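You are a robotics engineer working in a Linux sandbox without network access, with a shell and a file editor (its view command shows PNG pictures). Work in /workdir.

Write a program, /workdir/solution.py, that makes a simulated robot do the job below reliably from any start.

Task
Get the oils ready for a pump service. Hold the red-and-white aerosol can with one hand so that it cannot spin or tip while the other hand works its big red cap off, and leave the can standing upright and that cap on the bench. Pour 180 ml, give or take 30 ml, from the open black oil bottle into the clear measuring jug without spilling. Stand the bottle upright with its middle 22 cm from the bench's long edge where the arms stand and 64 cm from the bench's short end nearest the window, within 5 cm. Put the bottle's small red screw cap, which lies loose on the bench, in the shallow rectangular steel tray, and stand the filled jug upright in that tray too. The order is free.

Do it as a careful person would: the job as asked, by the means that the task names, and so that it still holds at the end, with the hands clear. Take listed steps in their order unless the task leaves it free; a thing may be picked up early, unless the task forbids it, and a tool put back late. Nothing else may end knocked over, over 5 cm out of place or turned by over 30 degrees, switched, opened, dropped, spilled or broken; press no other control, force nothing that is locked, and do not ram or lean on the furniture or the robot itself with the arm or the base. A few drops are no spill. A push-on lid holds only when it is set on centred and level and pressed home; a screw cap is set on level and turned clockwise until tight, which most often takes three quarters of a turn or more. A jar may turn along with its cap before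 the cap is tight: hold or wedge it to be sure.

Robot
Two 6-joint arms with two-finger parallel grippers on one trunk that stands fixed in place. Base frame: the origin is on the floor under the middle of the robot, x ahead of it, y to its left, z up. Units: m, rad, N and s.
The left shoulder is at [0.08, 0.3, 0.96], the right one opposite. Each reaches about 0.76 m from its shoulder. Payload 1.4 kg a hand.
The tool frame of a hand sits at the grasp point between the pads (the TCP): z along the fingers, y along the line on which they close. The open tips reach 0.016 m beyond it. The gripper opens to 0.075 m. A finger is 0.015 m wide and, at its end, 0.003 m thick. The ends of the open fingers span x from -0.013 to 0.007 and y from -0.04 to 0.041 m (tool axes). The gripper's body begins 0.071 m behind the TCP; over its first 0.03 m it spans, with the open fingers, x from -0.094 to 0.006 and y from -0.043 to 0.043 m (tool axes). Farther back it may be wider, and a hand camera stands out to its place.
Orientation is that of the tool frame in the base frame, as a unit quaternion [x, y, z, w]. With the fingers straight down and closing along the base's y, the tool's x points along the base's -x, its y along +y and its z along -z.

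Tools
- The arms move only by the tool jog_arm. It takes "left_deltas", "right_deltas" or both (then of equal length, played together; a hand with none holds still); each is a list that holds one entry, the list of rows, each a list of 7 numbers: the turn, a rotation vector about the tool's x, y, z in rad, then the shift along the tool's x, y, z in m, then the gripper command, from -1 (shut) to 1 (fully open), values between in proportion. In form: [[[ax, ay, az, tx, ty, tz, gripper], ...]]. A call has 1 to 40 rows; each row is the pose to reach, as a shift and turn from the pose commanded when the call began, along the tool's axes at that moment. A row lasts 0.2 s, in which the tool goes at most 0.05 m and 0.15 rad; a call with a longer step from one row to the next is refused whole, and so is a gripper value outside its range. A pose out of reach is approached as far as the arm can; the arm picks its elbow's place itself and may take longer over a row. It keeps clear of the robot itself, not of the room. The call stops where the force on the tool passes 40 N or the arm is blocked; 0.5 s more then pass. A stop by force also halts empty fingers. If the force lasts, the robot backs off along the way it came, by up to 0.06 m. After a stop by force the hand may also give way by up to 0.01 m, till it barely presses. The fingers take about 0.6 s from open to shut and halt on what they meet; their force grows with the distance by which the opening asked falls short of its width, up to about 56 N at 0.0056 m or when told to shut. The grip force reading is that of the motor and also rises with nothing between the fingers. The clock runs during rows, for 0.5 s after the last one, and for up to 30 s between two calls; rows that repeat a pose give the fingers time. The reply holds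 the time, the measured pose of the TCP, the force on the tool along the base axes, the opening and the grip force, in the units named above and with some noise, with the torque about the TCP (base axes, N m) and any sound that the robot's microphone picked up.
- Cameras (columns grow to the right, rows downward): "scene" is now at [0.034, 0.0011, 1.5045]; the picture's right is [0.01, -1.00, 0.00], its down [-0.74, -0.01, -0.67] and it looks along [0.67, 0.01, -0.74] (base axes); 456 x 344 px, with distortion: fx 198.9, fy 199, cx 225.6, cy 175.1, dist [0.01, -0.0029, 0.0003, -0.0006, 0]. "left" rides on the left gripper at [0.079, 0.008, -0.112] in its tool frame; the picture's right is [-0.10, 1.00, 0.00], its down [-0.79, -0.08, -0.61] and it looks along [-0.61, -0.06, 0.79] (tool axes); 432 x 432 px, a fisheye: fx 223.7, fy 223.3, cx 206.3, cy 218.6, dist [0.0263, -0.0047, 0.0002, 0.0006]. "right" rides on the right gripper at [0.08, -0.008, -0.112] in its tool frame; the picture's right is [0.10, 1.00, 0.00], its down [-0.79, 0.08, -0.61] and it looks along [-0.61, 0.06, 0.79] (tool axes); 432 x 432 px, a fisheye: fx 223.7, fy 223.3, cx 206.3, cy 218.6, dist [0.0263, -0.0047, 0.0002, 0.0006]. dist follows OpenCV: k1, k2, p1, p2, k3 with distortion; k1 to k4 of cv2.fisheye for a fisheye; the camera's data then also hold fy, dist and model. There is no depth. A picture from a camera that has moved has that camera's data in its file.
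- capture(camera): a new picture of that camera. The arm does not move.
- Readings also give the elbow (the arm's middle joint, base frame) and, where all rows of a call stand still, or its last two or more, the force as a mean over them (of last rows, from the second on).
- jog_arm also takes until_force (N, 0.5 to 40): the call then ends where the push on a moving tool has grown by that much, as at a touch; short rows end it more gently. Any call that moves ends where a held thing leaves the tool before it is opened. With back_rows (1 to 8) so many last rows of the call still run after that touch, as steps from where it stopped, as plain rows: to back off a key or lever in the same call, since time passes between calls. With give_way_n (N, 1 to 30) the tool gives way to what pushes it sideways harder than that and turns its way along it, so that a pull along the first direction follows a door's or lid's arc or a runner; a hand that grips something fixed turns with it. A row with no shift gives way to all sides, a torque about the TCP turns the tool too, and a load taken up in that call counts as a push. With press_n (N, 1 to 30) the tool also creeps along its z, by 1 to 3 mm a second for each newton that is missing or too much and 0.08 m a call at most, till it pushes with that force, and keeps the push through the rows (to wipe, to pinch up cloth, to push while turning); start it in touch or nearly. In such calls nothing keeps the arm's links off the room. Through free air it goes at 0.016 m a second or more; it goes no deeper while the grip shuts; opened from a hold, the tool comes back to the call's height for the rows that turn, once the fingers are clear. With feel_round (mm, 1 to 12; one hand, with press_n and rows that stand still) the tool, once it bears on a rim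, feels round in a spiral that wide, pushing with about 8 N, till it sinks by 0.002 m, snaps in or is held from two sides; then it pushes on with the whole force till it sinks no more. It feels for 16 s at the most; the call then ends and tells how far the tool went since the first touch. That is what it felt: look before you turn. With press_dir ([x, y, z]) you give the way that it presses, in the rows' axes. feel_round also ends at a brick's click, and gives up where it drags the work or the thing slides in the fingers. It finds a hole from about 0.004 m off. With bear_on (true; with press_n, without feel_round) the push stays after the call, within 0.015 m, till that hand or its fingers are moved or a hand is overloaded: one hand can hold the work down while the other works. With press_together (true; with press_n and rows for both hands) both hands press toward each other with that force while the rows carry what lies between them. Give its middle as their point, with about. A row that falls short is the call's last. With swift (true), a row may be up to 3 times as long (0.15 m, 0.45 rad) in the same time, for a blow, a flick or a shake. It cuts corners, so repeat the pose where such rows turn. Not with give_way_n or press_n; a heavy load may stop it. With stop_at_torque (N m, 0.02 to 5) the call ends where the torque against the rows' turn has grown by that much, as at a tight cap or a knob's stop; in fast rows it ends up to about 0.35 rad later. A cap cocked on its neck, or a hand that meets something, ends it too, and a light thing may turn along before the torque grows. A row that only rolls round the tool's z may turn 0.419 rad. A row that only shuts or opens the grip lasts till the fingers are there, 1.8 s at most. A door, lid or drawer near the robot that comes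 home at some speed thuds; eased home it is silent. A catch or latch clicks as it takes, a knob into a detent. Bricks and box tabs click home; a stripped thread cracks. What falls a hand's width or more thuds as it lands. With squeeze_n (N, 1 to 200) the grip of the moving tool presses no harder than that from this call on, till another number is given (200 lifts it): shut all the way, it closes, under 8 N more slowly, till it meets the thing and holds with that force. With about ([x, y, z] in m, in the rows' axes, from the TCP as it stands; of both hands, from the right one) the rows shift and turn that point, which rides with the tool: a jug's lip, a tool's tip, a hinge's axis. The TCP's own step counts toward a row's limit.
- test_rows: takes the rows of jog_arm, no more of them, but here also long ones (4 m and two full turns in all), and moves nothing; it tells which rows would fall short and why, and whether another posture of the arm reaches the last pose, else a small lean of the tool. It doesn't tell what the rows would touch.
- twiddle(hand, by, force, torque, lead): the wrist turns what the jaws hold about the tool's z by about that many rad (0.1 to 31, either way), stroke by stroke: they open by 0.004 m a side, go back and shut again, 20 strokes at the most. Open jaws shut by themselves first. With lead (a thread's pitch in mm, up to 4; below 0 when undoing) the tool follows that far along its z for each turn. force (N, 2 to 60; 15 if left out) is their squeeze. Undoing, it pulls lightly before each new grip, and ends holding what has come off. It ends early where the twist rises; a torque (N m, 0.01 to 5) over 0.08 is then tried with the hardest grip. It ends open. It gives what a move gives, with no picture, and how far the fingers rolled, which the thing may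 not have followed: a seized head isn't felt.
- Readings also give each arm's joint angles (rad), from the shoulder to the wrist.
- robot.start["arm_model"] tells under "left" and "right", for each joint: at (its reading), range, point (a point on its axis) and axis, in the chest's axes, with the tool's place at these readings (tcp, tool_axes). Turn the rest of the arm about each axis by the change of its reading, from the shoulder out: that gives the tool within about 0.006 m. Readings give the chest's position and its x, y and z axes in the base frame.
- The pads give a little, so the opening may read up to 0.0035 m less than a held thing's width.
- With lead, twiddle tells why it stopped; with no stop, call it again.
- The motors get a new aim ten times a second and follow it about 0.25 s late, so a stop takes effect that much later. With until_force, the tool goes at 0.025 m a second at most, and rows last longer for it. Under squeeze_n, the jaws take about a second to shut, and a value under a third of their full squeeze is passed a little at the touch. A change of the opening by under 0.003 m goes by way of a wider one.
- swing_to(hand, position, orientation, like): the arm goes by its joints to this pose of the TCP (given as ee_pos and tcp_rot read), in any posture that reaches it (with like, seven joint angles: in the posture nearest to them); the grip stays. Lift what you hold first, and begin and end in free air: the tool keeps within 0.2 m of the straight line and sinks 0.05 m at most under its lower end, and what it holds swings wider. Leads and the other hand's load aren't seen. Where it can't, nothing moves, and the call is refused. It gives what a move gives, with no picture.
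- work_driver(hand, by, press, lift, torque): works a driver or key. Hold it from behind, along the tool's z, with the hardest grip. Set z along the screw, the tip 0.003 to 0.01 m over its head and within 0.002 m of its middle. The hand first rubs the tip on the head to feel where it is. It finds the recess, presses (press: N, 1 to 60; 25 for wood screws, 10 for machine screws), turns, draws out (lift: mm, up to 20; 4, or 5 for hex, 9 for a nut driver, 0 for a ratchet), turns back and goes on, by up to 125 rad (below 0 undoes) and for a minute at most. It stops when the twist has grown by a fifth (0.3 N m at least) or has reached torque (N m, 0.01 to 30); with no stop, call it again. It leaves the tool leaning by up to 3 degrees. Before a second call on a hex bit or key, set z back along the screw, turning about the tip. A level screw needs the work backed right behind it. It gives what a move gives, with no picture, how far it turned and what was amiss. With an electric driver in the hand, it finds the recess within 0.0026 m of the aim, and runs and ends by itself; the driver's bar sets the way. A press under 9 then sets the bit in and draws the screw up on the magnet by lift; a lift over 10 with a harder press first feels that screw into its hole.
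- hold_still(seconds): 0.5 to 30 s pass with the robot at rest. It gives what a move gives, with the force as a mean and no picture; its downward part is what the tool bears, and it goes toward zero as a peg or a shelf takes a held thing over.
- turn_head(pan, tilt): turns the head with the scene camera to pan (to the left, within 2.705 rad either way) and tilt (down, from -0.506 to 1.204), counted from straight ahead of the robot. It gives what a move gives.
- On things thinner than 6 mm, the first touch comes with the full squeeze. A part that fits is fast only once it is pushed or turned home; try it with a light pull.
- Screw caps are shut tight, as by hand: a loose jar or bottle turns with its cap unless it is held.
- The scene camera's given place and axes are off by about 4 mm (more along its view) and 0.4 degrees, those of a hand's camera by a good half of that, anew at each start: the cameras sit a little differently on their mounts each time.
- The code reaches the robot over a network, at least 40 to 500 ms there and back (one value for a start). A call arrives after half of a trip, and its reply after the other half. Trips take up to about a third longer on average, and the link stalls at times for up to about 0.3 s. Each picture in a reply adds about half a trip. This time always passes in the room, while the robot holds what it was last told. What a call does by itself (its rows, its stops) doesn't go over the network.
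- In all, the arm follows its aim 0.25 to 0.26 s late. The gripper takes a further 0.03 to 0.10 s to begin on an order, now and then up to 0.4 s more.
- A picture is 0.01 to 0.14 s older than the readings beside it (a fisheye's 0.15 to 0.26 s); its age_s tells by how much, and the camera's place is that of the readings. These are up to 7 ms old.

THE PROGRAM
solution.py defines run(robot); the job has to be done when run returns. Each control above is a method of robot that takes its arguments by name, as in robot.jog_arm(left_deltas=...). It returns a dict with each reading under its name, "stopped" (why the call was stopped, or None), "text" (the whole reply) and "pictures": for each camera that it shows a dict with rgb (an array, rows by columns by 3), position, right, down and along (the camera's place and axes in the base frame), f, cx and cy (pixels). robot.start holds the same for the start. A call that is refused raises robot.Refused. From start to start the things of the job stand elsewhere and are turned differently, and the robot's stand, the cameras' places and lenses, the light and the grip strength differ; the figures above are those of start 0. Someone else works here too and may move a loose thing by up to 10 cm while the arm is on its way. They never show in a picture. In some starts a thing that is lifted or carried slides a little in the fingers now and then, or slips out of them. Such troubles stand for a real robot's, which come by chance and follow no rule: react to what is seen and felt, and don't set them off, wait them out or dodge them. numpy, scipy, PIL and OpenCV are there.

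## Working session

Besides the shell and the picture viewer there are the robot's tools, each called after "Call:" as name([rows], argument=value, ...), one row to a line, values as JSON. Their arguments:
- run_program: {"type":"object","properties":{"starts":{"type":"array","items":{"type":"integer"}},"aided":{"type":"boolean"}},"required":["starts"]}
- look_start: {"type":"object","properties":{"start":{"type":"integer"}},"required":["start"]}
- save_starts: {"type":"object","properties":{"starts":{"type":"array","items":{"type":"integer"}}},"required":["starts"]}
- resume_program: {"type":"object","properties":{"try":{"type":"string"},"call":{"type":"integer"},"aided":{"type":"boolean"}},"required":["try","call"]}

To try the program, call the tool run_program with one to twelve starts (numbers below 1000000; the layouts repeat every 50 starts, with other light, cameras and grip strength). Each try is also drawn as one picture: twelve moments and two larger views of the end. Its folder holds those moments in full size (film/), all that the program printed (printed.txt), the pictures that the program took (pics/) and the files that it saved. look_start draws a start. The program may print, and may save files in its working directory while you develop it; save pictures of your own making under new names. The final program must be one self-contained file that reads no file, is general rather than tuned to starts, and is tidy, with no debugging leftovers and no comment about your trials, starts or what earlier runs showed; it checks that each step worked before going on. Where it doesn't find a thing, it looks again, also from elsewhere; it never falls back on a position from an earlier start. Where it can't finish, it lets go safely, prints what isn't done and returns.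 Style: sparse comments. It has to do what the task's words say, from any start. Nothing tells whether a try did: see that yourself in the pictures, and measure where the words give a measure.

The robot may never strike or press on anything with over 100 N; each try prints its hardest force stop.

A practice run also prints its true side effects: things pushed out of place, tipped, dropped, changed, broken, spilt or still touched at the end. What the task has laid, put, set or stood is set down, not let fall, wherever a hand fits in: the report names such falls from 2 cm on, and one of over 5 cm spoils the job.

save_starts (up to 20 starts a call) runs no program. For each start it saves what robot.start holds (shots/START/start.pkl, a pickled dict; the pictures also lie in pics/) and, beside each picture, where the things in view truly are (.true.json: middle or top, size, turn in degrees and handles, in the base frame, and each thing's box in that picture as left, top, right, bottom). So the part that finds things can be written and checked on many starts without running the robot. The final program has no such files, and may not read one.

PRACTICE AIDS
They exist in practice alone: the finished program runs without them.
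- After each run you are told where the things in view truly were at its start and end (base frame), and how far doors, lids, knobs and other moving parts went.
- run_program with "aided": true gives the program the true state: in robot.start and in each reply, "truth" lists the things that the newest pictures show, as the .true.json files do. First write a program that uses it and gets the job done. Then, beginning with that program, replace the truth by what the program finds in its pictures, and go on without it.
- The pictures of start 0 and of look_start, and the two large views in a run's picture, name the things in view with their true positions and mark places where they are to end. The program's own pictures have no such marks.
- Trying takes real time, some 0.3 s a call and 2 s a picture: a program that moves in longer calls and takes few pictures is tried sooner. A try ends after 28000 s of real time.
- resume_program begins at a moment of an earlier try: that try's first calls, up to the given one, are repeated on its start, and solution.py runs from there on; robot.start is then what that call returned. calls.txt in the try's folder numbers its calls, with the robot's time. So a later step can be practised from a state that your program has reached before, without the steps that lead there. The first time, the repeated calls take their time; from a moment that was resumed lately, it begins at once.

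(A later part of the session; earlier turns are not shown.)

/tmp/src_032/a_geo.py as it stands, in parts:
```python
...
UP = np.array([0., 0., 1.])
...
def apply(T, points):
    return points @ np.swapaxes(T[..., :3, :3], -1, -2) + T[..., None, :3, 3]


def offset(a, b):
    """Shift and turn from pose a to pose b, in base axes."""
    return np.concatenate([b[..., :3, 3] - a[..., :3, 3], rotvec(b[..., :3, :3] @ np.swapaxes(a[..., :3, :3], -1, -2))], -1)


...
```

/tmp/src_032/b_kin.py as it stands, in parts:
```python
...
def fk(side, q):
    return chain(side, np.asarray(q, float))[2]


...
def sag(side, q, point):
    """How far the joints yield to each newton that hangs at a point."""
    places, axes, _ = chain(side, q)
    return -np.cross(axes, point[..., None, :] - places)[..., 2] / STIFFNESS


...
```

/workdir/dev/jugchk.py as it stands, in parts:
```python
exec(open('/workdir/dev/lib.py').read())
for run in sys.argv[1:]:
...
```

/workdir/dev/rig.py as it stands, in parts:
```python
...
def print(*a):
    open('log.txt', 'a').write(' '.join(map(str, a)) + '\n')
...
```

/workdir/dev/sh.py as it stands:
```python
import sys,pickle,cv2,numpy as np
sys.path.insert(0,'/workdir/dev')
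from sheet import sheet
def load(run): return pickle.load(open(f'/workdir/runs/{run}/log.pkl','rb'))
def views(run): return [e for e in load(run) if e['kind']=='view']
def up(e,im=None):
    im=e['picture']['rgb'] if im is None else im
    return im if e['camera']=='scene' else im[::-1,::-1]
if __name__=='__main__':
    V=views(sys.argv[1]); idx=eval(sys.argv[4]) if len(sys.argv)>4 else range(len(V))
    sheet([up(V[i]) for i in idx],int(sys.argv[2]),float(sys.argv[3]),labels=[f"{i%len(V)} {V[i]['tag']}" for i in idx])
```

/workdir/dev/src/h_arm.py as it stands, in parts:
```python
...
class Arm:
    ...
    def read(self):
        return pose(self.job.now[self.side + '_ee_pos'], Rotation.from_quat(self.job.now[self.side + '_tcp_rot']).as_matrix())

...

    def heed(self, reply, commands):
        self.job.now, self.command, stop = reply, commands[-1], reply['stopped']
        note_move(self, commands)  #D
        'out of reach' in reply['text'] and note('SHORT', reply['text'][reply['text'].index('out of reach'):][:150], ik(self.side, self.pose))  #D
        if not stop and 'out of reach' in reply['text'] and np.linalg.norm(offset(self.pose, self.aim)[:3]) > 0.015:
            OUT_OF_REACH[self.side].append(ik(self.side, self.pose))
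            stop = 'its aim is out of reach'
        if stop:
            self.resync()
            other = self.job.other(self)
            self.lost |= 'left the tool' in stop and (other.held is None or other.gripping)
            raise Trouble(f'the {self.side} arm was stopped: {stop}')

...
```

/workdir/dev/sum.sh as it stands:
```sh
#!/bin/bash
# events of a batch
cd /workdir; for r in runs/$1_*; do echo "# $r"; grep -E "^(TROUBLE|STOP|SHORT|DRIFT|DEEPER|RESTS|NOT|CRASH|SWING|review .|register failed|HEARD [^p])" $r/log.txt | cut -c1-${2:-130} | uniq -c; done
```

Call:
run_program(starts=[14,15,3,19,20,22,25,26,28,29,30,32], aided=true)

```text
start 14: the program ran to its end; ended at 608 s after 367 calls; force stops 0; side effects: none; picture: runs/033_start14/film.png
truly, at the start (base frame, m): penetrating oil can middle [0.401, -0.24, 0.861], turned -20.0 degrees; motor oil bottle middle [0.599, 0.003, 0.891], turned 58.0 degrees; measuring jug middle [0.422, 0.153, 0.852], turned 28.0 degrees; front strip of the bench top [0.465, -0.04, 0.78], turned -90.0 degrees; lid middle [0.45, 0.02, 0.791], turned -90.0 degrees; steel parts tray middle [0.587, 0.339, 0.791], turned 5.0 degrees; steel parts tray top [0.587, 0.339, 0.782], turned 5.0 degrees; lid middle [0.401, -0.24, 0.933], turned -20.0 degrees; 24 mm spanner middle [0.63, -0.372, 0.787], turned -88.0 degrees; short T-spanner middle [0.694, 0.51, 0.786], turned 18.0 degrees; green screwdriver middle [0.905, -0.314, 0.941], turned -58.0 degrees; loose clutch middle [0.796, 0.321, 0.785], turned -90.0 degrees; clutch rotor middle [0.575, 0.675, 0.84], turned to -0.0 degrees (shut 0.0, open 360.0); long T-spanner middle [0.852, -0.014, 0.796], turned 16.0 degrees; 4.5 mm T-handle hex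 key middle [0.816, -0.032, 0.785], turned -80.0 degrees; small screwdriver middle [0.745, 0.049, 0.786], turned 162.0 degrees
truly, at the end (base frame, m): penetrating oil can middle [0.399, -0.234, 0.861], turned -17.0 degrees; motor oil bottle middle [0.562, -0.133, 0.891], turned -29.0 degrees; measuring jug middle [0.629, 0.352, 0.854], turned 44.0 degrees; front strip of the bench top [0.465, -0.04, 0.78], turned -90.0 degrees; lid middle [0.523, 0.333, 0.792], turned -97.0 degrees; steel parts tray middle [0.587, 0.339, 0.791], turned 5.0 degrees; steel parts tray top [0.587, 0.339, 0.782], turned 5.0 degrees
truly, parts that move: clutch rotor turns from 0 (shut) to 360 (open) degrees: -0 at the start, -0 to -0 on the way, -0 at the end; primer bulb slides from 0 (shut) to 6 (open) mm: -0 at the start, -0 to -0 on the way, -0 at the end; clutch drum turns from 0 (shut) to 360 (open) degrees: 0 at the start, 0 to 0 on the way, 0 at the end; clutch rotor turns from 0 (shut) to 360 (open) degrees: -0 at the start, -0 to -0 on the way, -0 at the end; clutch rotor turns from 0 (shut) to 360 (open) degrees: 0 at the start, 0 to 0 on the way, 0 at the end
The jug holds about 179 ml.

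start 15: the program ran to its end; ended at 652 s after 389 calls; force stops 0; side effects: none; picture: runs/033_start15/film.png
truly, at the start (base frame, m): penetrating oil can middle [0.413, -0.198, 0.861], turned 113.0 degrees; motor oil bottle middle [0.584, -0.075, 0.891], turned -53.0 degrees; measuring jug middle [0.576, 0.108, 0.852], turned 118.0 degrees; front strip of the bench top [0.465, -0.04, 0.78], turned -90.0 degrees; lid middle [0.45, 0.02, 0.791], turned -90.0 degrees; steel parts tray middle [0.422, 0.355, 0.791], turned 49.0 degrees; steel parts tray top [0.422, 0.355, 0.782], turned 49.0 degrees; lid middle [0.413, -0.198, 0.933], turned 113.0 degrees; 24 mm spanner middle [0.63, -0.372, 0.787], turned -88.0 degrees; short T-spanner middle [0.694, 0.51, 0.786], turned 18.0 degrees; loose clutch middle [0.796, 0.321, 0.785], turned -90.0 degrees; clutch rotor middle [0.575, 0.675, 0.84], turned to -0.0 degrees (shut 0.0, open 360.0); stripped engine middle [0.601, 0.697, 0.844], turned -90.0 degrees
truly, at the end (base frame, m): penetrating oil can middle [0.407, -0.2, 0.861], turned 114.0 degrees; motor oil bottle middle [0.562, -0.134, 0.891], turned 85.0 degrees; measuring jug middle [0.394, 0.322, 0.854], turned -135.0 degrees; front strip of the bench top [0.465, -0.04, 0.78], turned -90.0 degrees; lid middle [0.457, 0.395, 0.792], turned -37.0 degrees; steel parts tray middle [0.422, 0.355, 0.791], turned 49.0 degrees; steel parts tray top [0.422, 0.355, 0.782], turned 49.0 degrees; primer bulb middle [0.545, 0.738, 0.873], slid to -0.0 (shut 0.0, open 0.006)
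truly, parts that move: clutch rotor turns from 0 (shut) to 360 (open) degrees: -0 at the start, -0 to -0 on the way, -0 at the end; primer bulb slides from 0 (shut) to 6 (open) mm: -0 at the start, -0 to -0 on the way, -0 at the end; clutch rotor turns from 0 (shut) to 360 (open) degrees: -0 at the start, -0 to -0 on the way, -0 at the end; clutch drum turns from 0 (shut) to 360 (open) degrees: 0 at the start, 0 to 0 on the way, 0 at the end; clutch rotor turns from 0 (shut) to 360 (open) degrees: 0 at the start, 0 to 0 on the way, 0 at the end; choke lever turns from 0 (shut) to 60 (open) degrees: 0 at the start, 0 to 0 on the way, 0 at the end
The jug holds about 180 ml.

start 3: the program ran to its end; ended at 666 s after 373 calls; force stops 0; side effects: none; picture: runs/033_start3/film.png
truly, at the start (base frame, m): penetrating oil can middle [0.48, -0.274, 0.861], turned -121.0 degrees; motor oil bottle middle [0.507, -0.13, 0.891], turned -120.0 degrees; measuring jug middle [0.52, 0.065, 0.852], turned -90.0 degrees; front strip of the bench top [0.465, -0.09, 0.78], turned -90.0 degrees; lid middle [0.45, -0.03, 0.791], turned -90.0 degrees; steel parts tray middle [0.428, 0.279, 0.791], turned -143.0 degrees; steel parts tray top [0.428, 0.279, 0.782], turned -143.0 degrees; lid middle [0.48, -0.274, 0.933], turned -121.0 degrees; short T-spanner middle [0.694, 0.46, 0.786], turned 18.0 degrees; 24 mm spanner middle [0.63, -0.422, 0.787], turned -88.0 degrees; clutch rotor middle [0.575, 0.625, 0.84], turned to -0.0 degrees (shut 0.0, open 360.0); stripped engine middle [0.601, 0.647, 0.844], turned -90.0 degrees; primer bulb middle [0.545, 0.688, 0.873], slid to -0.0 (shut 0.0, open 0.006); loose clutch middle [0.796, 0.271, 0.785], turned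 -90.0 degrees
truly, at the end (base frame, m): penetrating oil can middle [0.479, -0.274, 0.861], turned -123.0 degrees; motor oil bottle middle [0.558, -0.171, 0.891], turned 150.0 degrees; measuring jug middle [0.454, 0.297, 0.854], turned 33.0 degrees; front strip of the bench top [0.465, -0.09, 0.78], turned -90.0 degrees; lid middle [0.374, 0.24, 0.792], turned -60.0 degrees; steel parts tray middle [0.428, 0.279, 0.791], turned -143.0 degrees; steel parts tray top [0.428, 0.279, 0.782], turned -143.0 degrees; primer bulb middle [0.545, 0.688, 0.873], slid to -0.0 (shut 0.0, open 0.006)
truly, parts that move: clutch rotor turns from 0 (shut) to 360 (open) degrees: -0 at the start, -0 to -0 on the way, -0 at the end; primer bulb slides from 0 (shut) to 6 (open) mm: -0 at the start, -0 to -0 on the way, -0 at the end; choke lever turns from 0 (shut) to 60 (open) degrees: 0 at the start, 0 to 0 on the way, 0 at the end; clutch drum turns from 0 (shut) to 360 (open) degrees: 0 at the start, 0 to 0 on the way, 0 at the end
The jug holds about 175 ml.

start 19: the program ran to its end; ended at 590 s after 359 calls; force stops 0; side effects: none; picture: runs/033_start19/film.png
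truly, at the start (base frame, m): penetrating oil can middle [0.478, -0.229, 0.861], turned -39.0 degrees; motor oil bottle middle [0.59, -0.082, 0.891], turned -175.0 degrees; measuring jug middle [0.587, 0.102, 0.852], turned 179.0 degrees; front strip of the bench top [0.465, -0.09, 0.78], turned -90.0 degrees; lid middle [0.45, -0.03, 0.791], turned -90.0 degrees; steel parts tray middle [0.496, 0.287, 0.791], turned 88.0 degrees; steel parts tray top [0.496, 0.287, 0.782], turned 88.0 degrees; lid middle [0.478, -0.229, 0.933], turned -39.0 degrees; short T-spanner middle [0.694, 0.46, 0.786], turned 18.0 degrees; 24 mm spanner middle [0.63, -0.422, 0.787], turned -88.0 degrees; clutch rotor middle [0.575, 0.625, 0.84], turned to -0.0 degrees (shut 0.0, open 360.0); stripped engine middle [0.601, 0.647, 0.844], turned -90.0 degrees; loose clutch middle [0.796, 0.271, 0.785], turned -90.0 degrees; primer bulb middle [0.545, 0.688, 0.873], slid to -0.0 (shut 0.0, open 0.006)
truly, at the end (base frame, m): penetrating oil can middle [0.454, -0.247, 0.861], turned -36.0 degrees; motor oil bottle middle [0.586, -0.158, 0.891], turned 151.0 degrees; measuring jug middle [0.475, 0.26, 0.854], turned -170.0 degrees; front strip of the bench top [0.465, -0.09, 0.78], turned -90.0 degrees; lid middle [0.495, 0.341, 0.792], turned 32.0 degrees; steel parts tray middle [0.496, 0.287, 0.791], turned 88.0 degrees; steel parts tray top [0.496, 0.287, 0.782], turned 88.0 degrees; primer bulb middle [0.545, 0.688, 0.873], slid to -0.0 (shut 0.0, open 0.006)
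truly, parts that move: clutch rotor turns from 0 (shut) to 360 (open) degrees: -0 at the start, -0 to -0 on the way, -0 at the end; primer bulb slides from 0 (shut) to 6 (open) mm: -0 at the start, -0 to -0 on the way, -0 at the end; clutch drum turns from 0 (shut) to 360 (open) degrees: 0 at the start, 0 to 0 on the way, 0 at the end; clutch rotor turns from 0 (shut) to 360 (open) degrees: -0 at the start, -0 to -0 on the way, -0 at the end; clutch rotor turns from 0 (shut) to 360 (open) degrees: 0 at the start, 0 to 0 on the way, 0 at the end; choke lever turns from 0 (shut) to 60 (open) degrees: 0 at the start, 0 to 0 on the way, 0 at the end
The jug holds about 175 ml.

start 20: the program ran to its end; ended at 586 s after 333 calls; force stops 0; side effects: none; picture: runs/033_start20/film.png
truly, at the start (base frame, m): penetrating oil can middle [0.472, -0.256, 0.861], turned 1.0 degrees; motor oil bottle middle [0.546, -0.074, 0.891], turned 146.0 degrees; measuring jug middle [0.565, 0.12, 0.852], turned 178.0 degrees; front strip of the bench top [0.515, -0.04, 0.78], turned -90.0 degrees; lid middle [0.5, 0.02, 0.791], turned -90.0 degrees; steel parts tray middle [0.569, 0.291, 0.791], turned -166.0 degrees; steel parts tray top [0.569, 0.291, 0.782], turned -166.0 degrees; lid middle [0.472, -0.256, 0.933], turned 1.0 degrees; 24 mm spanner middle [0.68, -0.372, 0.787], turned -88.0 degrees; short T-spanner middle [0.744, 0.51, 0.786], turned 18.0 degrees; clutch rotor middle [0.625, 0.675, 0.84], turned to -0.0 degrees (shut 0.0, open 360.0)
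truly, at the end (base frame, m): penetrating oil can middle [0.464, -0.256, 0.861], turned 1.0 degrees; motor oil bottle middle [0.606, -0.137, 0.891], turned 146.0 degrees; measuring jug middle [0.579, 0.303, 0.854], turned 173.0 degrees; front strip of the bench top [0.515, -0.04, 0.78], turned -90.0 degrees; lid middle [0.511, 0.277, 0.792], turned -105.0 degrees; steel parts tray middle [0.569, 0.291, 0.791], turned -166.0 degrees; steel parts tray top [0.569, 0.291, 0.782], turned -166.0 degrees
truly, parts that move: clutch rotor turns from 0 (shut) to 360 (open) degrees: -0 at the start, -0 to -0 on the way, -0 at the end; clutch drum turns from 0 (shut) to 360 (open) degrees: 0 at the start, 0 to 0 on the way, 0 at the end; clutch rotor turns from 0 (shut) to 360 (open) degrees: -0 at the start, -0 to -0 on the way, -0 at the end; clutch rotor turns from 0 (shut) to 360 (open) degrees: 0 at the start, 0 to 0 on the way, 0 at the end; primer bulb slides from 0 (shut) to 6 (open) mm: -0 at the start, -0 to -0 on the way, -0 at the end
The jug holds about 183 ml.

start 22: the program ran to its end; ended at 977 s after 480 calls; force stops 0; side effects: none; picture: runs/033_start22/film.png
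truly, at the start (base frame, m): penetrating oil can middle [0.38, -0.141, 0.861], turned -19.0 degrees; motor oil bottle middle [0.625, -0.161, 0.891], turned -144.0 degrees; measuring jug middle [0.507, 0.142, 0.852], turned 87.0 degrees; front strip of the bench top [0.465, -0.09, 0.78], turned -90.0 degrees; lid middle [0.45, -0.03, 0.791], turned -90.0 degrees; steel parts tray middle [0.47, 0.358, 0.791], turned -144.0 degrees; steel parts tray top [0.47, 0.358, 0.782], turned -144.0 degrees; lid middle [0.38, -0.141, 0.933], turned -19.0 degrees; 24 mm spanner middle [0.63, -0.422, 0.787], turned -88.0 degrees; clutch rotor middle [0.575, 0.625, 0.84], turned to -0.0 degrees (shut 0.0, open 360.0); stripped engine middle [0.601, 0.647, 0.844], turned -90.0 degrees; primer bulb middle [0.545, 0.688, 0.873], slid to -0.0 (shut 0.0, open 0.006); loose clutch middle [0.796, 0.271, 0.785], turned -90.0 degrees
truly, at the end (base frame, m): penetrating oil can middle [0.38, -0.147, 0.861], turned -21.0 degrees; motor oil bottle middle [0.556, -0.183, 0.891], turned -142.0 degrees; measuring jug middle [0.436, 0.334, 0.854], turned -151.0 degrees; front strip of the bench top [0.465, -0.09, 0.78], turned -90.0 degrees; lid middle [0.517, 0.392, 0.792], turned -22.0 degrees; steel parts tray middle [0.47, 0.358, 0.791], turned -144.0 degrees; steel parts tray top [0.47, 0.358, 0.782], turned -144.0 degrees; primer bulb middle [0.545, 0.688, 0.873], slid to -0.0 (shut 0.0, open 0.006)
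truly, parts that move: clutch rotor turns from 0 (shut) to 360 (open) degrees: -0 at the start, -0 to -0 on the way, -0 at the end; primer bulb slides from 0 (shut) to 6 (open) mm: -0 at the start, -0 to -0 on the way, -0 at the end; choke lever turns from 0 (shut) to 60 (open) degrees: 0 at the start, 0 to 0 on the way, 0 at the end; clutch rotor turns from 0 (shut) to 360 (open) degrees: -0 at the start, -0 to -0 on the way, -0 at the end; clutch drum turns from 0 (shut) to 360 (open) degrees: 0 at the start, 0 to 0 on the way, 0 at the end; clutch rotor turns from 0 (shut) to 360 (open) degrees: 0 at the start, 0 to 0 on the way, 0 at the end
The jug holds about 175 ml.

start 25: the program ran to its end; ended at 694 s after 396 calls; force stops 0; side effects: none; picture: runs/033_start25/film.png
truly, at the start (base frame, m): penetrating oil can middle [0.447, -0.254, 0.861], turned -66.0 degrees; motor oil bottle middle [0.407, -0.088, 0.891], turned -2.0 degrees; measuring jug middle [0.52, 0.115, 0.852], turned -90.0 degrees; front strip of the bench top [0.465, -0.04, 0.78], turned -90.0 degrees; lid middle [0.45, 0.02, 0.791], turned -90.0 degrees; steel parts tray middle [0.432, 0.322, 0.791], turned 84.0 degrees; steel parts tray top [0.432, 0.322, 0.782], turned 84.0 degrees; lid middle [0.447, -0.254, 0.933], turned -66.0 degrees; 24 mm spanner middle [0.63, -0.372, 0.787], turned -88.0 degrees; short T-spanner middle [0.694, 0.51, 0.786], turned 18.0 degrees; loose clutch middle [0.796, 0.321, 0.785], turned -90.0 degrees; clutch rotor middle [0.575, 0.675, 0.84], turned to -0.0 degrees (shut 0.0, open 360.0); stripped engine middle [0.601, 0.697, 0.844], turned -90.0 degrees
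truly, at the end (base frame, m): penetrating oil can middle [0.443, -0.255, 0.861], turned -70.0 degrees; motor oil bottle middle [0.549, -0.125, 0.891], turned -22.0 degrees; measuring jug middle [0.441, 0.335, 0.854], turned -76.0 degrees; front strip of the bench top [0.465, -0.04, 0.78], turned -90.0 degrees; lid middle [0.425, 0.261, 0.792], turned -30.0 degrees; steel parts tray middle [0.432, 0.322, 0.791], turned 84.0 degrees; steel parts tray top [0.432, 0.322, 0.782], turned 84.0 degrees; primer bulb middle [0.545, 0.738, 0.873], slid to -0.0 (shut 0.0, open 0.006)
truly, parts that move: clutch rotor turns from 0 (shut) to 360 (open) degrees: -0 at the start, -0 to -0 on the way, -0 at the end; primer bulb slides from 0 (shut) to 6 (open) mm: -0 at the start, -0 to -0 on the way, -0 at the end; clutch drum turns from 0 (shut) to 360 (open) degrees: 0 at the start, 0 to 0 on the way, 0 at the end
The jug holds about 177 ml.

start 26: the program ran to its end; ended at 609 s after 369 calls; force stops 0; side effects: none; picture: runs/033_start26/film.png
truly, at the start (base frame, m): penetrating oil can middle [0.488, -0.337, 0.861], turned -74.0 degrees; motor oil bottle middle [0.51, -0.172, 0.891], turned -179.0 degrees; measuring jug middle [0.57, 0.115, 0.852], turned -90.0 degrees; front strip of the bench top [0.515, -0.04, 0.78], turned -90.0 degrees; lid middle [0.5, 0.02, 0.791], turned -90.0 degrees; steel parts tray middle [0.494, 0.358, 0.791], turned -48.0 degrees; steel parts tray top [0.494, 0.358, 0.782], turned -48.0 degrees; lid middle [0.488, -0.337, 0.933], turned -74.0 degrees; 24 mm spanner middle [0.68, -0.372, 0.787], turned -88.0 degrees; short T-spanner middle [0.744, 0.51, 0.786], turned 18.0 degrees; clutch rotor middle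 [0.625, 0.675, 0.84], turned to -0.0 degrees (shut 0.0, open 360.0)
truly, at the end (base frame, m): penetrating oil can middle [0.486, -0.331, 0.861], turned -74.0 degrees; motor oil bottle middle [0.611, -0.112, 0.891], turned 179.0 degrees; measuring jug middle [0.509, 0.329, 0.854], turned -51.0 degrees; front strip of the bench top [0.515, -0.04, 0.78], turned -90.0 degrees; lid middle [0.45, 0.403, 0.792], turned -167.0 degrees; steel parts tray middle [0.494, 0.358, 0.791], turned -48.0 degrees; steel parts tray top [0.494, 0.358, 0.782], turned -48.0 degrees
truly, parts that move: clutch rotor turns from 0 (shut) to 360 (open) degrees: -0 at the start, -0 to -0 on the way, -0 at the end; primer bulb slides from 0 (shut) to 6 (open) mm: -0 at the start, -0 to -0 on the way, -0 at the end; choke lever turns from 0 (shut) to 60 (open) degrees: 0 at the start, 0 to 0 on the way, 0 at the end; clutch drum turns from 0 (shut) to 360 (open) degrees: 0 at the start, 0 to 0 on the way, 0 at the end
The jug holds about 182 ml.

start 28: the program ran to its end; ended at 903 s after 421 calls; force stops 0; side effects: none; picture: runs/033_start28/film.png
truly, at the start (base frame, m): penetrating oil can middle [0.512, -0.261, 0.861], turned 149.0 degrees; motor oil bottle middle [0.622, -0.097, 0.891], turned 152.0 degrees; measuring jug middle [0.57, 0.065, 0.852], turned -90.0 degrees; front strip of the bench top [0.515, -0.09, 0.78], turned -90.0 degrees; lid middle [0.5, -0.03, 0.791], turned -90.0 degrees; steel parts tray middle [0.48, 0.301, 0.791], turned 64.0 degrees; steel parts tray top [0.48, 0.301, 0.782], turned 64.0 degrees; lid middle [0.512, -0.261, 0.933], turned 149.0 degrees; short T-spanner middle [0.744, 0.46, 0.786], turned 18.0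 degrees; clutch rotor middle [0.625, 0.625, 0.84], turned to -0.0 degrees (shut 0.0, open 360.0); 24 mm spanner middle [0.68, -0.422, 0.787], turned -88.0 degrees; stripped engine middle [0.651, 0.647, 0.844], turned -90.0 degrees; primer bulb middle [0.595, 0.688, 0.873], slid to -0.0 (shut 0.0, open 0.006)
truly, at the end (base frame, m): penetrating oil can middle [0.508, -0.258, 0.861], turned 147.0 degrees; motor oil bottle middle [0.617, -0.176, 0.891], turned 180.0 degrees; measuring jug middle [0.498, 0.335, 0.854], turned 57.0 degrees; front strip of the bench top [0.515, -0.09, 0.78], turned -90.0 degrees; lid middle [0.453, 0.239, 0.792], turned -44.0 degrees; steel parts tray middle [0.48, 0.301, 0.791], turned 64.0 degrees; steel parts tray top [0.48, 0.301, 0.782], turned 64.0 degrees
truly, parts that move: clutch rotor turns from 0 (shut) to 360 (open) degrees: -0 at the start, -0 to -0 on the way, -0 at the end; primer bulb slides from 0 (shut) to 6 (open) mm: -0 at the start, -0 to -0 on the way, -0 at the end; clutch drum turns from 0 (shut) to 360 (open) degrees: 0 at the start, 0 to 0 on the way, 0 at the end; clutch rotor turns from 0 (shut) to 360 (open) degrees: -0 at the start, -0 to -0 on the way, -0 at the end; clutch rotor turns from 0 (shut) to 360 (open) degrees: 0 at the start, 0 to 0 on the way, 0 at the end
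Not done: pouring the oil.
The jug holds about 0 ml.

start 29: the program ran to its end; ended at 663 s after 407 calls; force stops 0; side effects: none; picture: runs/033_start29/film.png
truly, at the start (base frame, m): penetrating oil can middle [0.476, -0.419, 0.861], turned 176.0 degrees; motor oil bottle middle [0.46, -0.242, 0.891], turned -87.0 degrees; measuring jug middle [0.451, 0.021, 0.852], turned 174.0 degrees; front strip of the bench top [0.465, -0.14, 0.78], turned -90.0 degrees; lid middle [0.45, -0.08, 0.791], turned -90.0 degrees; steel parts tray middle [0.488, 0.213, 0.791], turned 22.0 degrees; steel parts tray top [0.488, 0.213, 0.782], turned 22.0 degrees; lid middle [0.476, -0.419, 0.933], turned 176.0 degrees; short T-spanner middle [0.694, 0.41, 0.786], turned 18.0 degrees; clutch rotor middle [0.575, 0.575, 0.84], turned to -0.0 degrees (shut 0.0, open 360.0); stripped engine middle [0.601, 0.597, 0.844], turned -90.0 degrees; primer bulb middle [0.545, 0.638, 0.873], slid to -0.0 (shut 0.0, open 0.006); 24 mm spanner middle [0.63, -0.472, 0.787], turned -88.0 degrees; choke lever middle [0.587, 0.671, 0.893], turned to 0.0 degrees (shut 0.0, open 60.0); loose clutch middle [0.796, 0.221, 0.785], turned -90.0 degrees
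truly, at the end (base frame, m): penetrating oil can middle [0.473, -0.418, 0.861], turned 173.0 degrees; motor oil bottle middle [0.565, -0.233, 0.891], turned -29.0 degrees; measuring jug middle [0.502, 0.223, 0.854], turned 178.0 degrees; front strip of the bench top [0.465, -0.14, 0.78], turned -90.0 degrees; lid middle [0.431, 0.188, 0.792], turned -127.0 degrees; steel parts tray middle [0.488, 0.213, 0.791], turned 22.0 degrees; steel parts tray top [0.488, 0.213, 0.782], turned 22.0 degrees; primer bulb middle [0.545, 0.638, 0.873], slid to -0.0 (shut 0.0, open 0.006)
truly, parts that move: clutch rotor turns from 0 (shut) to 360 (open) degrees: -0 at the start, -0 to -0 on the way, -0 at the end; primer bulb slides from 0 (shut) to 6 (open) mm: -0 at the start, -0 to -0 on the way, -0 at the end; choke lever turns from 0 (shut) to 60 (open) degrees: 0 at the start, 0 to 0 on the way, 0 at the end; clutch drum turns from 0 (shut) to 360 (open) degrees: 0 at the start, 0 to 0 on the way, 0 at the end; clutch rotor turns from 0 (shut) to 360 (open) degrees: -0 at the start, -0 to -0 on the way, -0 at the end; clutch rotor turns from 0 (shut) to 360 (open) degrees: 0 at the start, 0 to 0 on the way, 0 at the end
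The jug holds about 175 ml.

start 30: the program ran to its end; ended at 579 s after 353 calls; force stops 0; side effects: none; picture: runs/033_start30/film.png
truly, at the start (base frame, m): penetrating oil can middle [0.363, -0.16, 0.861], turned 54.0 degrees; motor oil bottle middle [0.554, -0.098, 0.891], turned 161.0 degrees; measuring jug middle [0.5, 0.085, 0.852], turned -4.0 degrees; front strip of the bench top [0.415, -0.09, 0.78], turned -90.0 degrees; lid middle [0.4, -0.03, 0.791], turned -90.0 degrees; steel parts tray middle [0.4, 0.364, 0.791], turned -2.0 degrees; steel parts tray top [0.4, 0.364, 0.782], turned -2.0 degrees; lid middle [0.363, -0.16, 0.933], turned 54.0 degrees; 24 mm spanner middle [0.58, -0.422, 0.787], turned -88.0 degrees; short T-spanner middle [0.644, 0.46, 0.786], turned 18.0 degrees; clutch rotor middle [0.525, 0.625, 0.84], turned to -0.0 degrees (shut 0.0, open 360.0); loose clutch middle [0.746, 0.271, 0.785], turned -90.0 degrees; stripped engine middle [0.551, 0.647, 0.844], turned -90.0 degrees; primer bulb middle [0.495, 0.688, 0.873], slid to -0.0 (shut 0.0, open 0.006); clutch drum middle [0.793, 0.414, 0.825], turned to 0.0 degrees (shut 0.0, open 360.0); choke lever middle [0.537, 0.721, 0.893], turned to 0.0 degrees (shut 0.0, open 60.0)
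truly, at the end (base frame, m): penetrating oil can middle [0.362, -0.163, 0.861], turned 58.0 degrees; motor oil bottle middle [0.505, -0.183, 0.891], turned -120.0 degrees; measuring jug middle [0.389, 0.366, 0.854], turned -16.0 degrees; front strip of the bench top [0.415, -0.09, 0.78], turned -90.0 degrees; lid middle [0.454, 0.361, 0.792], turned -61.0 degrees; steel parts tray middle [0.4, 0.364, 0.791], turned -2.0 degrees; steel parts tray top [0.4, 0.364, 0.782], turned -2.0 degrees; primer bulb middle [0.495, 0.688, 0.873], slid to -0.0 (shut 0.0, open 0.006); choke lever middle [0.537, 0.721, 0.893], turned to 0.0 degrees (shut 0.0, open 60.0); clutch rotor middle [0.525, 0.625, 0.84], turned to -0.0 degrees (shut 0.0, open 360.0)
truly, parts that move: clutch rotor turns from 0 (shut) to 360 (open) degrees: -0 at the start, -0 to -0 on the way, -0 at the end; primer bulb slides from 0 (shut) to 6 (open) mm: -0 at the start, -0 to -0 on the way, -0 at the end; clutch drum turns from 0 (shut) to 360 (open) degrees: 0 at the start, 0 to 0 on the way, 0 at the end; choke lever turns from 0 (shut) to 60 (open) degrees: 0 at the start, 0 to 0 on the way, 0 at the end; clutch rotor turns from 0 (shut) to 360 (open) degrees: -0 at the start, -0 to -0 on the way, -0 at the end; clutch rotor turns from 0 (shut) to 360 (open) degrees: 0 at the start, 0 to 0 on the way, 0 at the end
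The jug holds about 179 ml.

start 32: the program ran to its end; ended at 904 s after 526 calls; force stops 0; side effects: none; picture: runs/033_start32/film.png
truly, at the start (base frame, m): penetrating oil can middle [0.527, -0.321, 0.861], turned -72.0 degrees; motor oil bottle middle [0.662, -0.03, 0.891], turned -53.0 degrees; measuring jug middle [0.636, 0.118, 0.852], turned 8.0 degrees; front strip of the bench top [0.565, -0.09, 0.78], turned -90.0 degrees; lid middle [0.55, -0.03, 0.791], turned -90.0 degrees; steel parts tray middle [0.577, 0.288, 0.791], turned 171.0 degrees; steel parts tray top [0.577, 0.288, 0.782], turned 171.0 degrees; lid middle [0.527, -0.321, 0.933], turned -72.0 degrees; clutch rotor middle [0.675, 0.625, 0.84], turned to -0.0 degrees (shut 0.0, open 360.0); 24 mm spanner middle [0.73, -0.422, 0.787], turned -88.0 degrees; short T-spanner middle [0.794, 0.46, 0.786], turned 18.0 degrees
truly, at the end (base frame, m): penetrating oil can middle [0.521, -0.319, 0.861], turned -72.0 degrees; motor oil bottle middle [0.657, -0.187, 0.891], turned -29.0 degrees; measuring jug middle [0.642, 0.166, 0.865], turned 29.0 degrees; front strip of the bench top [0.565, -0.09, 0.78], turned -90.0 degrees; lid middle [0.522, 0.296, 0.792], turned -97.0 degrees; steel parts tray middle [0.577, 0.288, 0.791], turned 171.0 degrees; steel parts tray top [0.577, 0.288, 0.782], turned 171.0 degrees
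truly, parts that move: clutch rotor turns from 0 (shut) to 360 (open) degrees: -0 at the start, -0 to -0 on the way, -0 at the end; primer bulb slides from 0 (shut) to 6 (open) mm: -0 at the start, -0 to -0 on the way, -0 at the end; clutch drum turns from 0 (shut) to 360 (open) degrees: 0 at the start, 0 to 0 on the way, 0 at the end; choke lever turns from 0 (shut) to 60 (open) degrees: 0 at the start, 0 to 0 on the way, 0 at the end
Not done: standing the jug in the tray.
The jug holds about 180 ml.
```

```bash
cd /workdir; dev/sum.sh 033 130
```

```text
# runs/033_start14
# runs/033_start15
      3 review bottle:moved
# runs/033_start19
# runs/033_start20
      1 TROUBLE no room to take the small cap yet (attempt stow_cap)
      1 TROUBLE no room to pull the cap on the bench yet (attempt uncap take_can)
# runs/033_start22
      3 register failed
      1 TROUBLE the jug is not where it was seen (attempt stow_jug stow pick)
      3 register failed
      1 TROUBLE the jug did not come to stand (attempt stow_jug stow place set_down lower)
# runs/033_start25
      1 TROUBLE no room to pull the cap on the bench yet (attempt uncap take_can)
      1 DEEPER
      1 review can:missing bottle:moved
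      2 review can:missing
# runs/033_start26
      2 review jug:missing
      1 TROUBLE no room to pull the cap on the bench yet (attempt uncap take_can)
      1 STOP stopped in row 2 (right hand): the arm was blocked; the commanded pose is now the measured one clock: 233.5
      1 STOP stopped in row 1 (right hand): the arm was blocked; the commanded pose is now the measured one clock: 234.8
      1 TROUBLE the right arm was stopped: stopped in row 1 (right hand): the arm was blocked; the commanded pose is now the measured one 
# runs/033_start28
      1 STOP stopped in row 19 (right hand): the arm was blocked; the commanded pose is now the measured one clock: 547.0
      1 STOP stopped in row 14 (right hand): the arm was blocked; the commanded pose is now the measured one clock: 552.4
      1 TROUBLE the right arm was stopped: stopped in row 14 (right hand): the arm was blocked; the commanded pose is now the measured one
      1 STOP stopped in row 4 (right hand): the arm was blocked; the commanded pose is now the measured one clock: 568.1
      1 TROUBLE the right arm was stopped: stopped in row 4 (right hand): the arm was blocked; the commanded pose is now the measured one 
      1 STOP stopped in row 3 (right hand): the arm was blocked; the commanded pose is now the measured one clock: 572.5
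      1 TROUBLE the right arm was stopped: stopped in row 3 (right hand): the arm was blocked; the commanded pose is now the measured one 
      1 STOP stopped in row 2 (right hand): the arm was blocked; the commanded pose is now the measured one clock: 597.8
      1 TROUBLE the right arm was stopped: stopped in row 2 (right hand): the arm was blocked; the commanded pose is now the measured one 
      1 STOP stopped in row 19 (right hand): the arm was blocked; the commanded pose is now the measured one clock: 637.5
      1 STOP stopped in row 1 (right hand): the arm was blocked; the commanded pose is now the measured one clock: 639.2
      1 TROUBLE the right arm was stopped: stopped in row 1 (right hand): the arm was blocked; the commanded pose is now the measured one 
      1 STOP stopped in row 9 (right hand): the arm was blocked; the commanded pose is now the measured one clock: 652.2
      1 TROUBLE the right arm was stopped: stopped in row 9 (right hand): the arm was blocked; the commanded pose is now the measured one 
# runs/033_start29
      1 register failed
      1 TROUBLE no room to take the small cap yet (attempt stow_cap)
      1 TROUBLE no room to pull the cap on the bench yet (attempt uncap take_can)
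      1 register failed
# runs/033_start3
      1 review can:moved
# runs/033_start30
      1 review jug:moved
# runs/033_start32
      1 STOP stopped in row 13 (right hand): the held thing left the tool; the commanded pose is now the measured one clock: 370.4
      1 TROUBLE the right arm was stopped: stopped in row 13 (right hand): the held thing left the tool; the commanded pose is now the mea
      1 STOP stopped in row 11 (left hand): the held thing left the tool; the commanded pose is now the measured one clock: 635.3
      1 TROUBLE the left arm was stopped: stopped in row 11 (left hand): the held thing left the tool; the commanded pose is now the measu
      2 TROUBLE the hand met something at the jug (attempt stow_jug stow pick reach)
      1 TROUBLE the fingers missed the jug (attempt stow_jug stow pick lift)
      2 TROUBLE the hand met something at the jug (attempt stow_jug stow pick reach)
```

```bash
cd /workdir; awk '/^== fill_jug/{f=1} f' runs/033_start28/log.txt | awk '/pour plan/{f=1} f' | grep -E "^==|TROUBLE|^grip|^place|^spot|^closed|pour|DRIFT|~ r" | cut -c1-175 | head -48
```

```text
pour plan 0.1089 (0.5236 1) [454.0 142.5 889.0] -0.5236
   ~ rS travel.follow 511.4 [581.8 -116.1 929.8] e [-1.3 0.2 134.3 -0.2 0.5 -0.1] F (-1 -0.4 -5) w 0.0574  
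   ~ rS travel.follow 512.6 [581.1 -116.7 955.3] e [-0.6 0.8 108.8 -0.0 0.2 -0.1] F (0.1 -0.3 -9) w 0.0574  
   ~ rS travel.follow 513.7 [580.5 -116.7 994.4] e [0.0 0.8 69.7 -0.2 0.4 -0.1] F (1.3 1.5 -6.4) w 0.0574  
   ~ rS travel.follow 514.9 [580.4 -116.7 1030.2] e [0.2 0.8 33.9 -0.1 0.4 -0.2] F (-3 -1.7 -6.3) w 0.0574  
   ~ rS travel.follow 516.1 [580.8 -115.9 1053.7] e [-0.3 -0.1 10.4 0.1 0.2 -0.2] F (-1.5 -1.6 -6.9) w 0.0574  
   ~ rS travel.follow 517.2 [580.3 -116.8 1064.7] e [0.3 0.8 -0.6 -0.0 0.2 -0.1] F (0.2 -0.3 -6.1) w 0.0574  
spot bottle [-1.0 -0.5 -0.4 0.1 0.2] 0.15/0.43 0.06/0.13 [206.2 211.5 142.1 136.4 138.8]
   ~ r travel.follow 522.6 [615.8 -32.7 1071.8] e [1.6 1.5 -7.8 -0.4 0.7 -0.1] F (-7.6 -3.1 -5.8) w 0.0574  
   ~ r settle.wait 539.2 [616.7 -31.5 1064.4] e [0.7 0.3 -0.3 -0.1 -0.1 -0.1] F (-4.5 -1.7 -4.8) w 0.0575  
view 73 left pour.watch (bottle [8.2 -0.5 -2.3] tilt 2)
spot bottle [-1.7 -1.4 1.0 -0.1 0.1] 0.35/0.57 0.13/0.28 [478.6 478.4 474.8 116.5 113.6]
   ~ r pour.tip 547 [601.8 -15.9 966.1] e [6.3 0.1 28.4 1.3 -5.5 0.1] F (0.8 0.3 -0.9) w 0.0575 stopped in row 19 (right hand): the arm was blocked; the commanded pose is now 
   ~ rS pour.tip 548.1 [606.9 -16.6 985.0] e [1.2 0.8 9.5 1.3 -1.5 -0.1] F (-0.9 0 -7.4) w 0.0575  
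   ~ r pour.tip 552.4 [608.2 -31.8 1037.0] e [8.0 2.1 26.5 2.3 -5.4 0.1] F (0.2 -0.5 -0.4) w 0.0572 stopped in row 14 (right hand): the arm was blocked; the commanded pose is 
TROUBLE the right arm was stopped: stopped in row 14 (right hand): the arm was blocked; the commanded pose is now the measured one (attempt fill_jug pour tip play jog heed)
   ~ rS attempt.recover 562 [606.3 -32.8 1033.7] e [1.9 1.0 3.3 0.4 -1.0 -0.0] F (2.5 2 -5.1) w 0.0572  
== fill_jug
pour plan 0.1081 (0.5236 1) [451.4 140.9 889.0] -0.5236
   ~ r travel.follow 563.9 [606.7 -31.4 1062.3] e [1.5 -0.4 1.2 0.3 -0.7 -0.1] F (-3.8 -2.5 -7.5) w 0.0572  
spot bottle [-3.7 -0.0 1.4 -0.4 -0.0] 0.15/0.38 0.24/0.40 [384.4 388.4 207.5 207.4 201.7]
   ~ r travel.follow 568.1 [607.5 -32.9 1038.4] e [8.6 3.1 25.0 2.6 -5.5 0.0] F (-0.4 -0.4 -1.8) w 0.0572 stopped in row 4 (right hand): the arm was blocked; the commanded pos
TROUBLE the right arm was stopped: stopped in row 4 (right hand): the arm was blocked; the commanded pose is now the measured one (attempt fill_jug pour line_up travel follow 
   ~ rS attempt.recover 570.3 [606.7 -33.1 1038.4] e [0.9 0.2 0.0 0.2 -0.4 -0.1] F (0.5 0.5 -6.5) w 0.0572  
== fill_jug
pour plan 0.108 (0.5236 1) [451.4 140.9 889.0] -0.5236
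   ~ r travel.follow 572.5 [600.0 -35.8 1037.7] e [7.6 3.0 24.3 2.2 -4.9 -0.2] F (1.4 -0.4 -1.5) w 0.0572 stopped in row 3 (right hand): the arm was blocked; the commanded pos
TROUBLE the right arm was stopped: stopped in row 3 (right hand): the arm was blocked; the commanded pose is now the measured one (attempt fill_jug pour line_up travel follow 
   ~ rS attempt.recover 574.7 [598.1 -36.5 1036.3] e [1.9 0.7 1.4 0.3 -0.7 0.1] F (-1.9 -1.3 -6.5) w 0.0572  
== fill_jug
pour plan 0.108 (0.5236 1) [451.4 140.9 889.0] -0.5236
   ~ r travel.follow 576.8 [599.0 -34.8 1062.5] e [1.0 -1.0 -0.5 0.2 -0.5 -0.1] F (7.8 2.7 -3.4) w 0.0572  
spot bottle [-0.6 -1.0 -2.7 -0.3 -0.1] 0.16/0.38 0.23/0.36 [383.7 382.3 221.4 222.0 222.2]
   ~ r travel.follow 580.9 [617.9 -29.0 1070.3] e [1.5 1.2 -8.3 0.0 0.0 0.1] F (-3.3 -0.6 -1.8) w 0.0572  
   ~ r settle.wait 597.8 [612.5 -30.8 1036.0] e [6.9 3.0 26.0 2.3 -5.0 0.1] F (0.2 1.2 -1.3) w 0.0572 stopped in row 2 (right hand): the arm was blocked; the commanded pose is
   ~ rS pour.tip 599 [617.9 -27.7 1055.2] e [1.8 0.8 9.6 0.8 -1.6 -0.1] F (-2.5 -1.7 -7.8) w 0.0572  
   ~ rS pour.tip 600.1 [618.0 -27.3 1056.7] e [1.7 0.3 8.1 0.7 -1.4 -0.0] F (0.5 1.5 -6) w 0.0572  
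TROUBLE the right arm was stopped: stopped in row 2 (right hand): the arm was blocked; the commanded pose is now the measured one (attempt fill_jug pour settle wait play jog h
   ~ rS attempt.recover 609.7 [618.2 -27.1 1059.0] e [1.5 0.2 5.7 0.5 -1.2 -0.1] F (-0.2 -0.4 -5.8) w 0.0572  
== fill_jug
pour plan 0.1062 (0.5236 1) [451.6 140.7 889.0] -0.5236
   ~ rS travel.follow 611 [617.9 -27.2 1059.5] e [1.7 0.2 5.3 0.6 -1.1 -0.0] F (0.6 0.2 -5.3) w 0.0572  
spot bottle [1.9 1.3 2.0 -0.1 0.1] 0.14/0.38 0.31/0.50 [448.8 448.2 208.9 221.7 221.6]
   ~ rS travel.follow 614.1 [618.2 -27.1 1059.9] e [1.4 0.2 4.9 0.5 -1.2 -0.1] F (1.3 0.6 -4.8) w 0.0572  
view 86 left pour.watch (bottle [11.6 2.3 -6.5] tilt 2)
spot bottle [0.9 2.2 -3.4 -0.1 0.1] 0.34/0.55 0.15/0.30 [489.4 490.3 482.7 120.1 121.1]
   ~ r pour.tip 637.5 [605.3 -17.0 976.3] e [4.3 1.7 21.8 1.7 -5.3 0.3] F (-0.4 0.6 -1) w 0.0572 stopped in row 19 (right hand): the arm was blocked; the commanded pose is now
   ~ r pour.tip 639.2 [603.5 -16.7 965.2] e [6.1 1.4 32.9 1.5 -5.8 0.2] F (-0.8 0.2 -0.7) w 0.0572 stopped in row 1 (right hand): the arm was blocked; the commanded pose is no
```

```bash
cd /workdir; awk '/^== fill_jug/{f=1} f' runs/033_start26/log.txt | awk '/pour plan/{f=1} f' | grep -E "^==|TROUBLE|^grip|^place|^spot|^closed|pour|DRIFT|~ r" | cut -c1-175 | head -18; sed -n '/def sag/,/^$/p' dev/src/b_kin.py
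```

```text
pour plan 0.09588 (0.2618 1) [467.0 206.4 889.0] -0.6545
   ~ r travel.follow 214.7 [473.1 -172.9 1044.5] e [3.5 1.9 -0.3 0.9 -1.0 -0.1] F (1.3 0.8 -7.8) w 0.0571  
spot bottle [0.3 0.1 -0.6 -0.1 -0.1] 0.15/0.49 0.17/0.38 [325.9 326.4 325.2 325.5 120.7 155.2]
   ~ r travel.follow 219.1 [568.6 1.1 1049.7] e [5.3 1.8 -5.6 0.7 -0.5 0.0] F (-5.5 -5 -7) w 0.0571  
   ~ r settle.wait 233.5 [562.6 -1.9 1024.1] e [11.4 4.9 20.1 2.9 -4.6 -0.3] F (0.1 -0.5 0.6) w 0.057 stopped in row 2 (right hand): the arm was blocked; the commanded pose is
   ~ r pour.tip 234.8 [563.1 0.1 1013.9] e [9.0 4.9 30.8 2.9 -5.0 -0.6] F (-0.2 -0.2 -1.8) w 0.057 stopped in row 1 (right hand): the arm was blocked; the commanded pose is no
TROUBLE the right arm was stopped: stopped in row 1 (right hand): the arm was blocked; the commanded pose is now the measured one (attempt fill_jug pour tip play jog heed)
   ~ rS attempt.recover 243.8 [560.8 -2.6 1011.0] e [2.3 2.7 2.9 0.8 -0.7 0.2] F (-5 -3.4 -7.3) w 0.057  
== fill_jug
pour plan 0.09569 (0.2618 1) [465.5 208.6 889.0] -0.6545
   ~ r travel.follow 245.4 [561.1 -2.1 1044.5] e [2.0 2.2 0.2 0.3 -0.1 0.2] F (-1.8 -1.7 -5.7) w 0.057  
spot bottle [-0.2 -0.1 10.6 -0.1 -0.0] 0.26/0.45 0.08/0.12 [292.8 293.1 292.3 290.2 126.7 128.4]
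   ~ r travel.follow 247.8 [570.6 3.2 1045.9] e [1.5 1.9 -1.2 0.5 -0.4 0.2] F (7.5 5.3 -0.1) w 0.057  
view 40 left pour.watch (bottle [0.3 -0.8 -1.1] tilt 1)
spot bottle [-1.7 -1.2 -2.3 -0.0 -0.0] 0.07/0.11 0.15/0.23 [219.4 219.6 78.7 77.9 74.0]
   ~ r pour.tip 266.2 [573.9 0.2 989.1] e [0.7 0.5 -8.6 -0.2 0.1 -0.1] F (2.4 1.3 -0.9) w 0.0567  
   ~ r settle.wait 267.3 [573.7 1.1 980.2] e [0.9 -0.4 0.3 -0.1 -0.1 -0.1] F (-0.9 -2 -1.7) w 0.0567  
spot bottle [3.2 -0.0 2.8 0.0 -0.1] 0.12/0.48 0.12/0.28 [239.3 238.7 239.0 238.7 19.8]
def sag(side, q, point):
    """How far the joints yield to each newton that hangs at a point."""
    places, axes, _ = chain(side, q)
    return -np.cross(axes, point[..., None, :] - places)[..., 2] / STIFFNESS
```

```bash
cd /workdir; export OMP_NUM_THREADS=1 OPENBLAS_NUM_THREADS=1; cat > dev/droop.py <<'EOF'
exec(open('/workdir/dev/lib.py').read())
import pickle,re
rows=[]
for f in sorted(glob.glob('/workdir/runs/03[0-9]_*/log.pkl')):
    run=f.split('/')[-2]
    if run<sys.argv[1]: continue
    M=[e for e in pickle.load(open(f,'rb')) if e['kind']=='move']; T=[l for l in open(f.replace('log.pkl','log.txt')) if l.startswith('   ~')]
    assert len(M)==len(T)
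    for e,l in zip(M,T):
        if not e['load'] or l.split()[1].endswith('S'): continue
        s=e['side']; c=fk(s,e['commands'][-1]); d=offset(fk(s,e['q']),c)
        centre=apply(fk(s,e['q'])@e['hold'],.07*UP[None])[0]; sg=e['load']*sag(s,e['q'],centre)
        p=offset(fk(s,e['q']),fk(s,e['q']-sg))
        rows.append((np.linalg.norm(d[3:]),np.linalg.norm(d[:3]),np.linalg.norm(p[3:]),np.linalg.norm(p[:3]),'blocked' in l,run,e['held'],l.split()[2]))
R=np.array([r[:5] for r in rows],float)
for name,k,edges in(('model angle',2,np.arange(.05,.16,.01)),('model shift',3,np.arange(.02,.075,.005)),('true angle',0,np.arange(.08,.2,.01)),('true shift',1,np.arange(.03,.09,.005))):
    print(name,' '.join('%.3f:%d/%d'%(a,R[(R[:,k]>=a)&(R[:,k]<a+edges[1]-edges[0]),4].sum(),((R[:,k]>=a)&(R[:,k]<a+edges[1]-edges[0])).sum()) for a in edges))
for r in rows:
    if r[4]: print('%.3f %.3f %.3f %.3f'%r[:4],*r[5:])
EOF
python dev/droop.py 030
```

```text
model angle 0.050:0/682 0.060:0/547 0.070:0/274 0.080:0/314 0.090:0/239 0.100:0/144 0.110:14/126 0.120:0/41 0.130:0/5 0.140:0/4 0.150:0/74
model shift 0.020:0/348 0.025:0/327 0.030:0/363 0.035:0/271 0.040:3/174 0.045:11/194 0.050:0/6 0.055:0/0 0.060:0/0 0.065:0/0 0.070:0/0
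true angle 0.080:0/349 0.090:0/296 0.100:0/178 0.110:0/105 0.120:0/94 0.130:0/45 0.140:0/4 0.150:0/1 0.160:0/0 0.170:0/0 0.180:0/1 0.190:1/1
true shift 0.030:0/281 0.035:0/178 0.040:0/87 0.045:0/52 0.050:0/18 0.055:1/3 0.060:3/4 0.065:0/0 0.070:1/1 0.075:2/2 0.080:3/3 0.085:0/0
0.299 0.114 0.117 0.046 032_start14 bottle settle.wait
0.309 0.117 0.117 0.046 032_start14 bottle settle.wait
0.315 0.119 0.116 0.046 032_start14 bottle settle.wait
0.319 0.118 0.116 0.046 032_start14 bottle settle.wait
0.191 0.056 0.111 0.042 033_start26 bottle settle.wait
0.225 0.080 0.111 0.042 033_start26 bottle pour.tip
0.203 0.062 0.113 0.046 033_start28 bottle pour.tip
0.227 0.081 0.116 0.047 033_start28 bottle pour.tip
0.222 0.071 0.115 0.046 033_start28 bottle travel.follow
0.214 0.077 0.111 0.044 033_start28 bottle travel.follow
0.204 0.061 0.115 0.046 033_start28 bottle settle.wait
0.201 0.061 0.113 0.046 033_start28 bottle pour.tip
0.219 0.079 0.113 0.046 033_start28 bottle pour.tip
0.221 0.083 0.113 0.046 033_start28 bottle travel.follow
```

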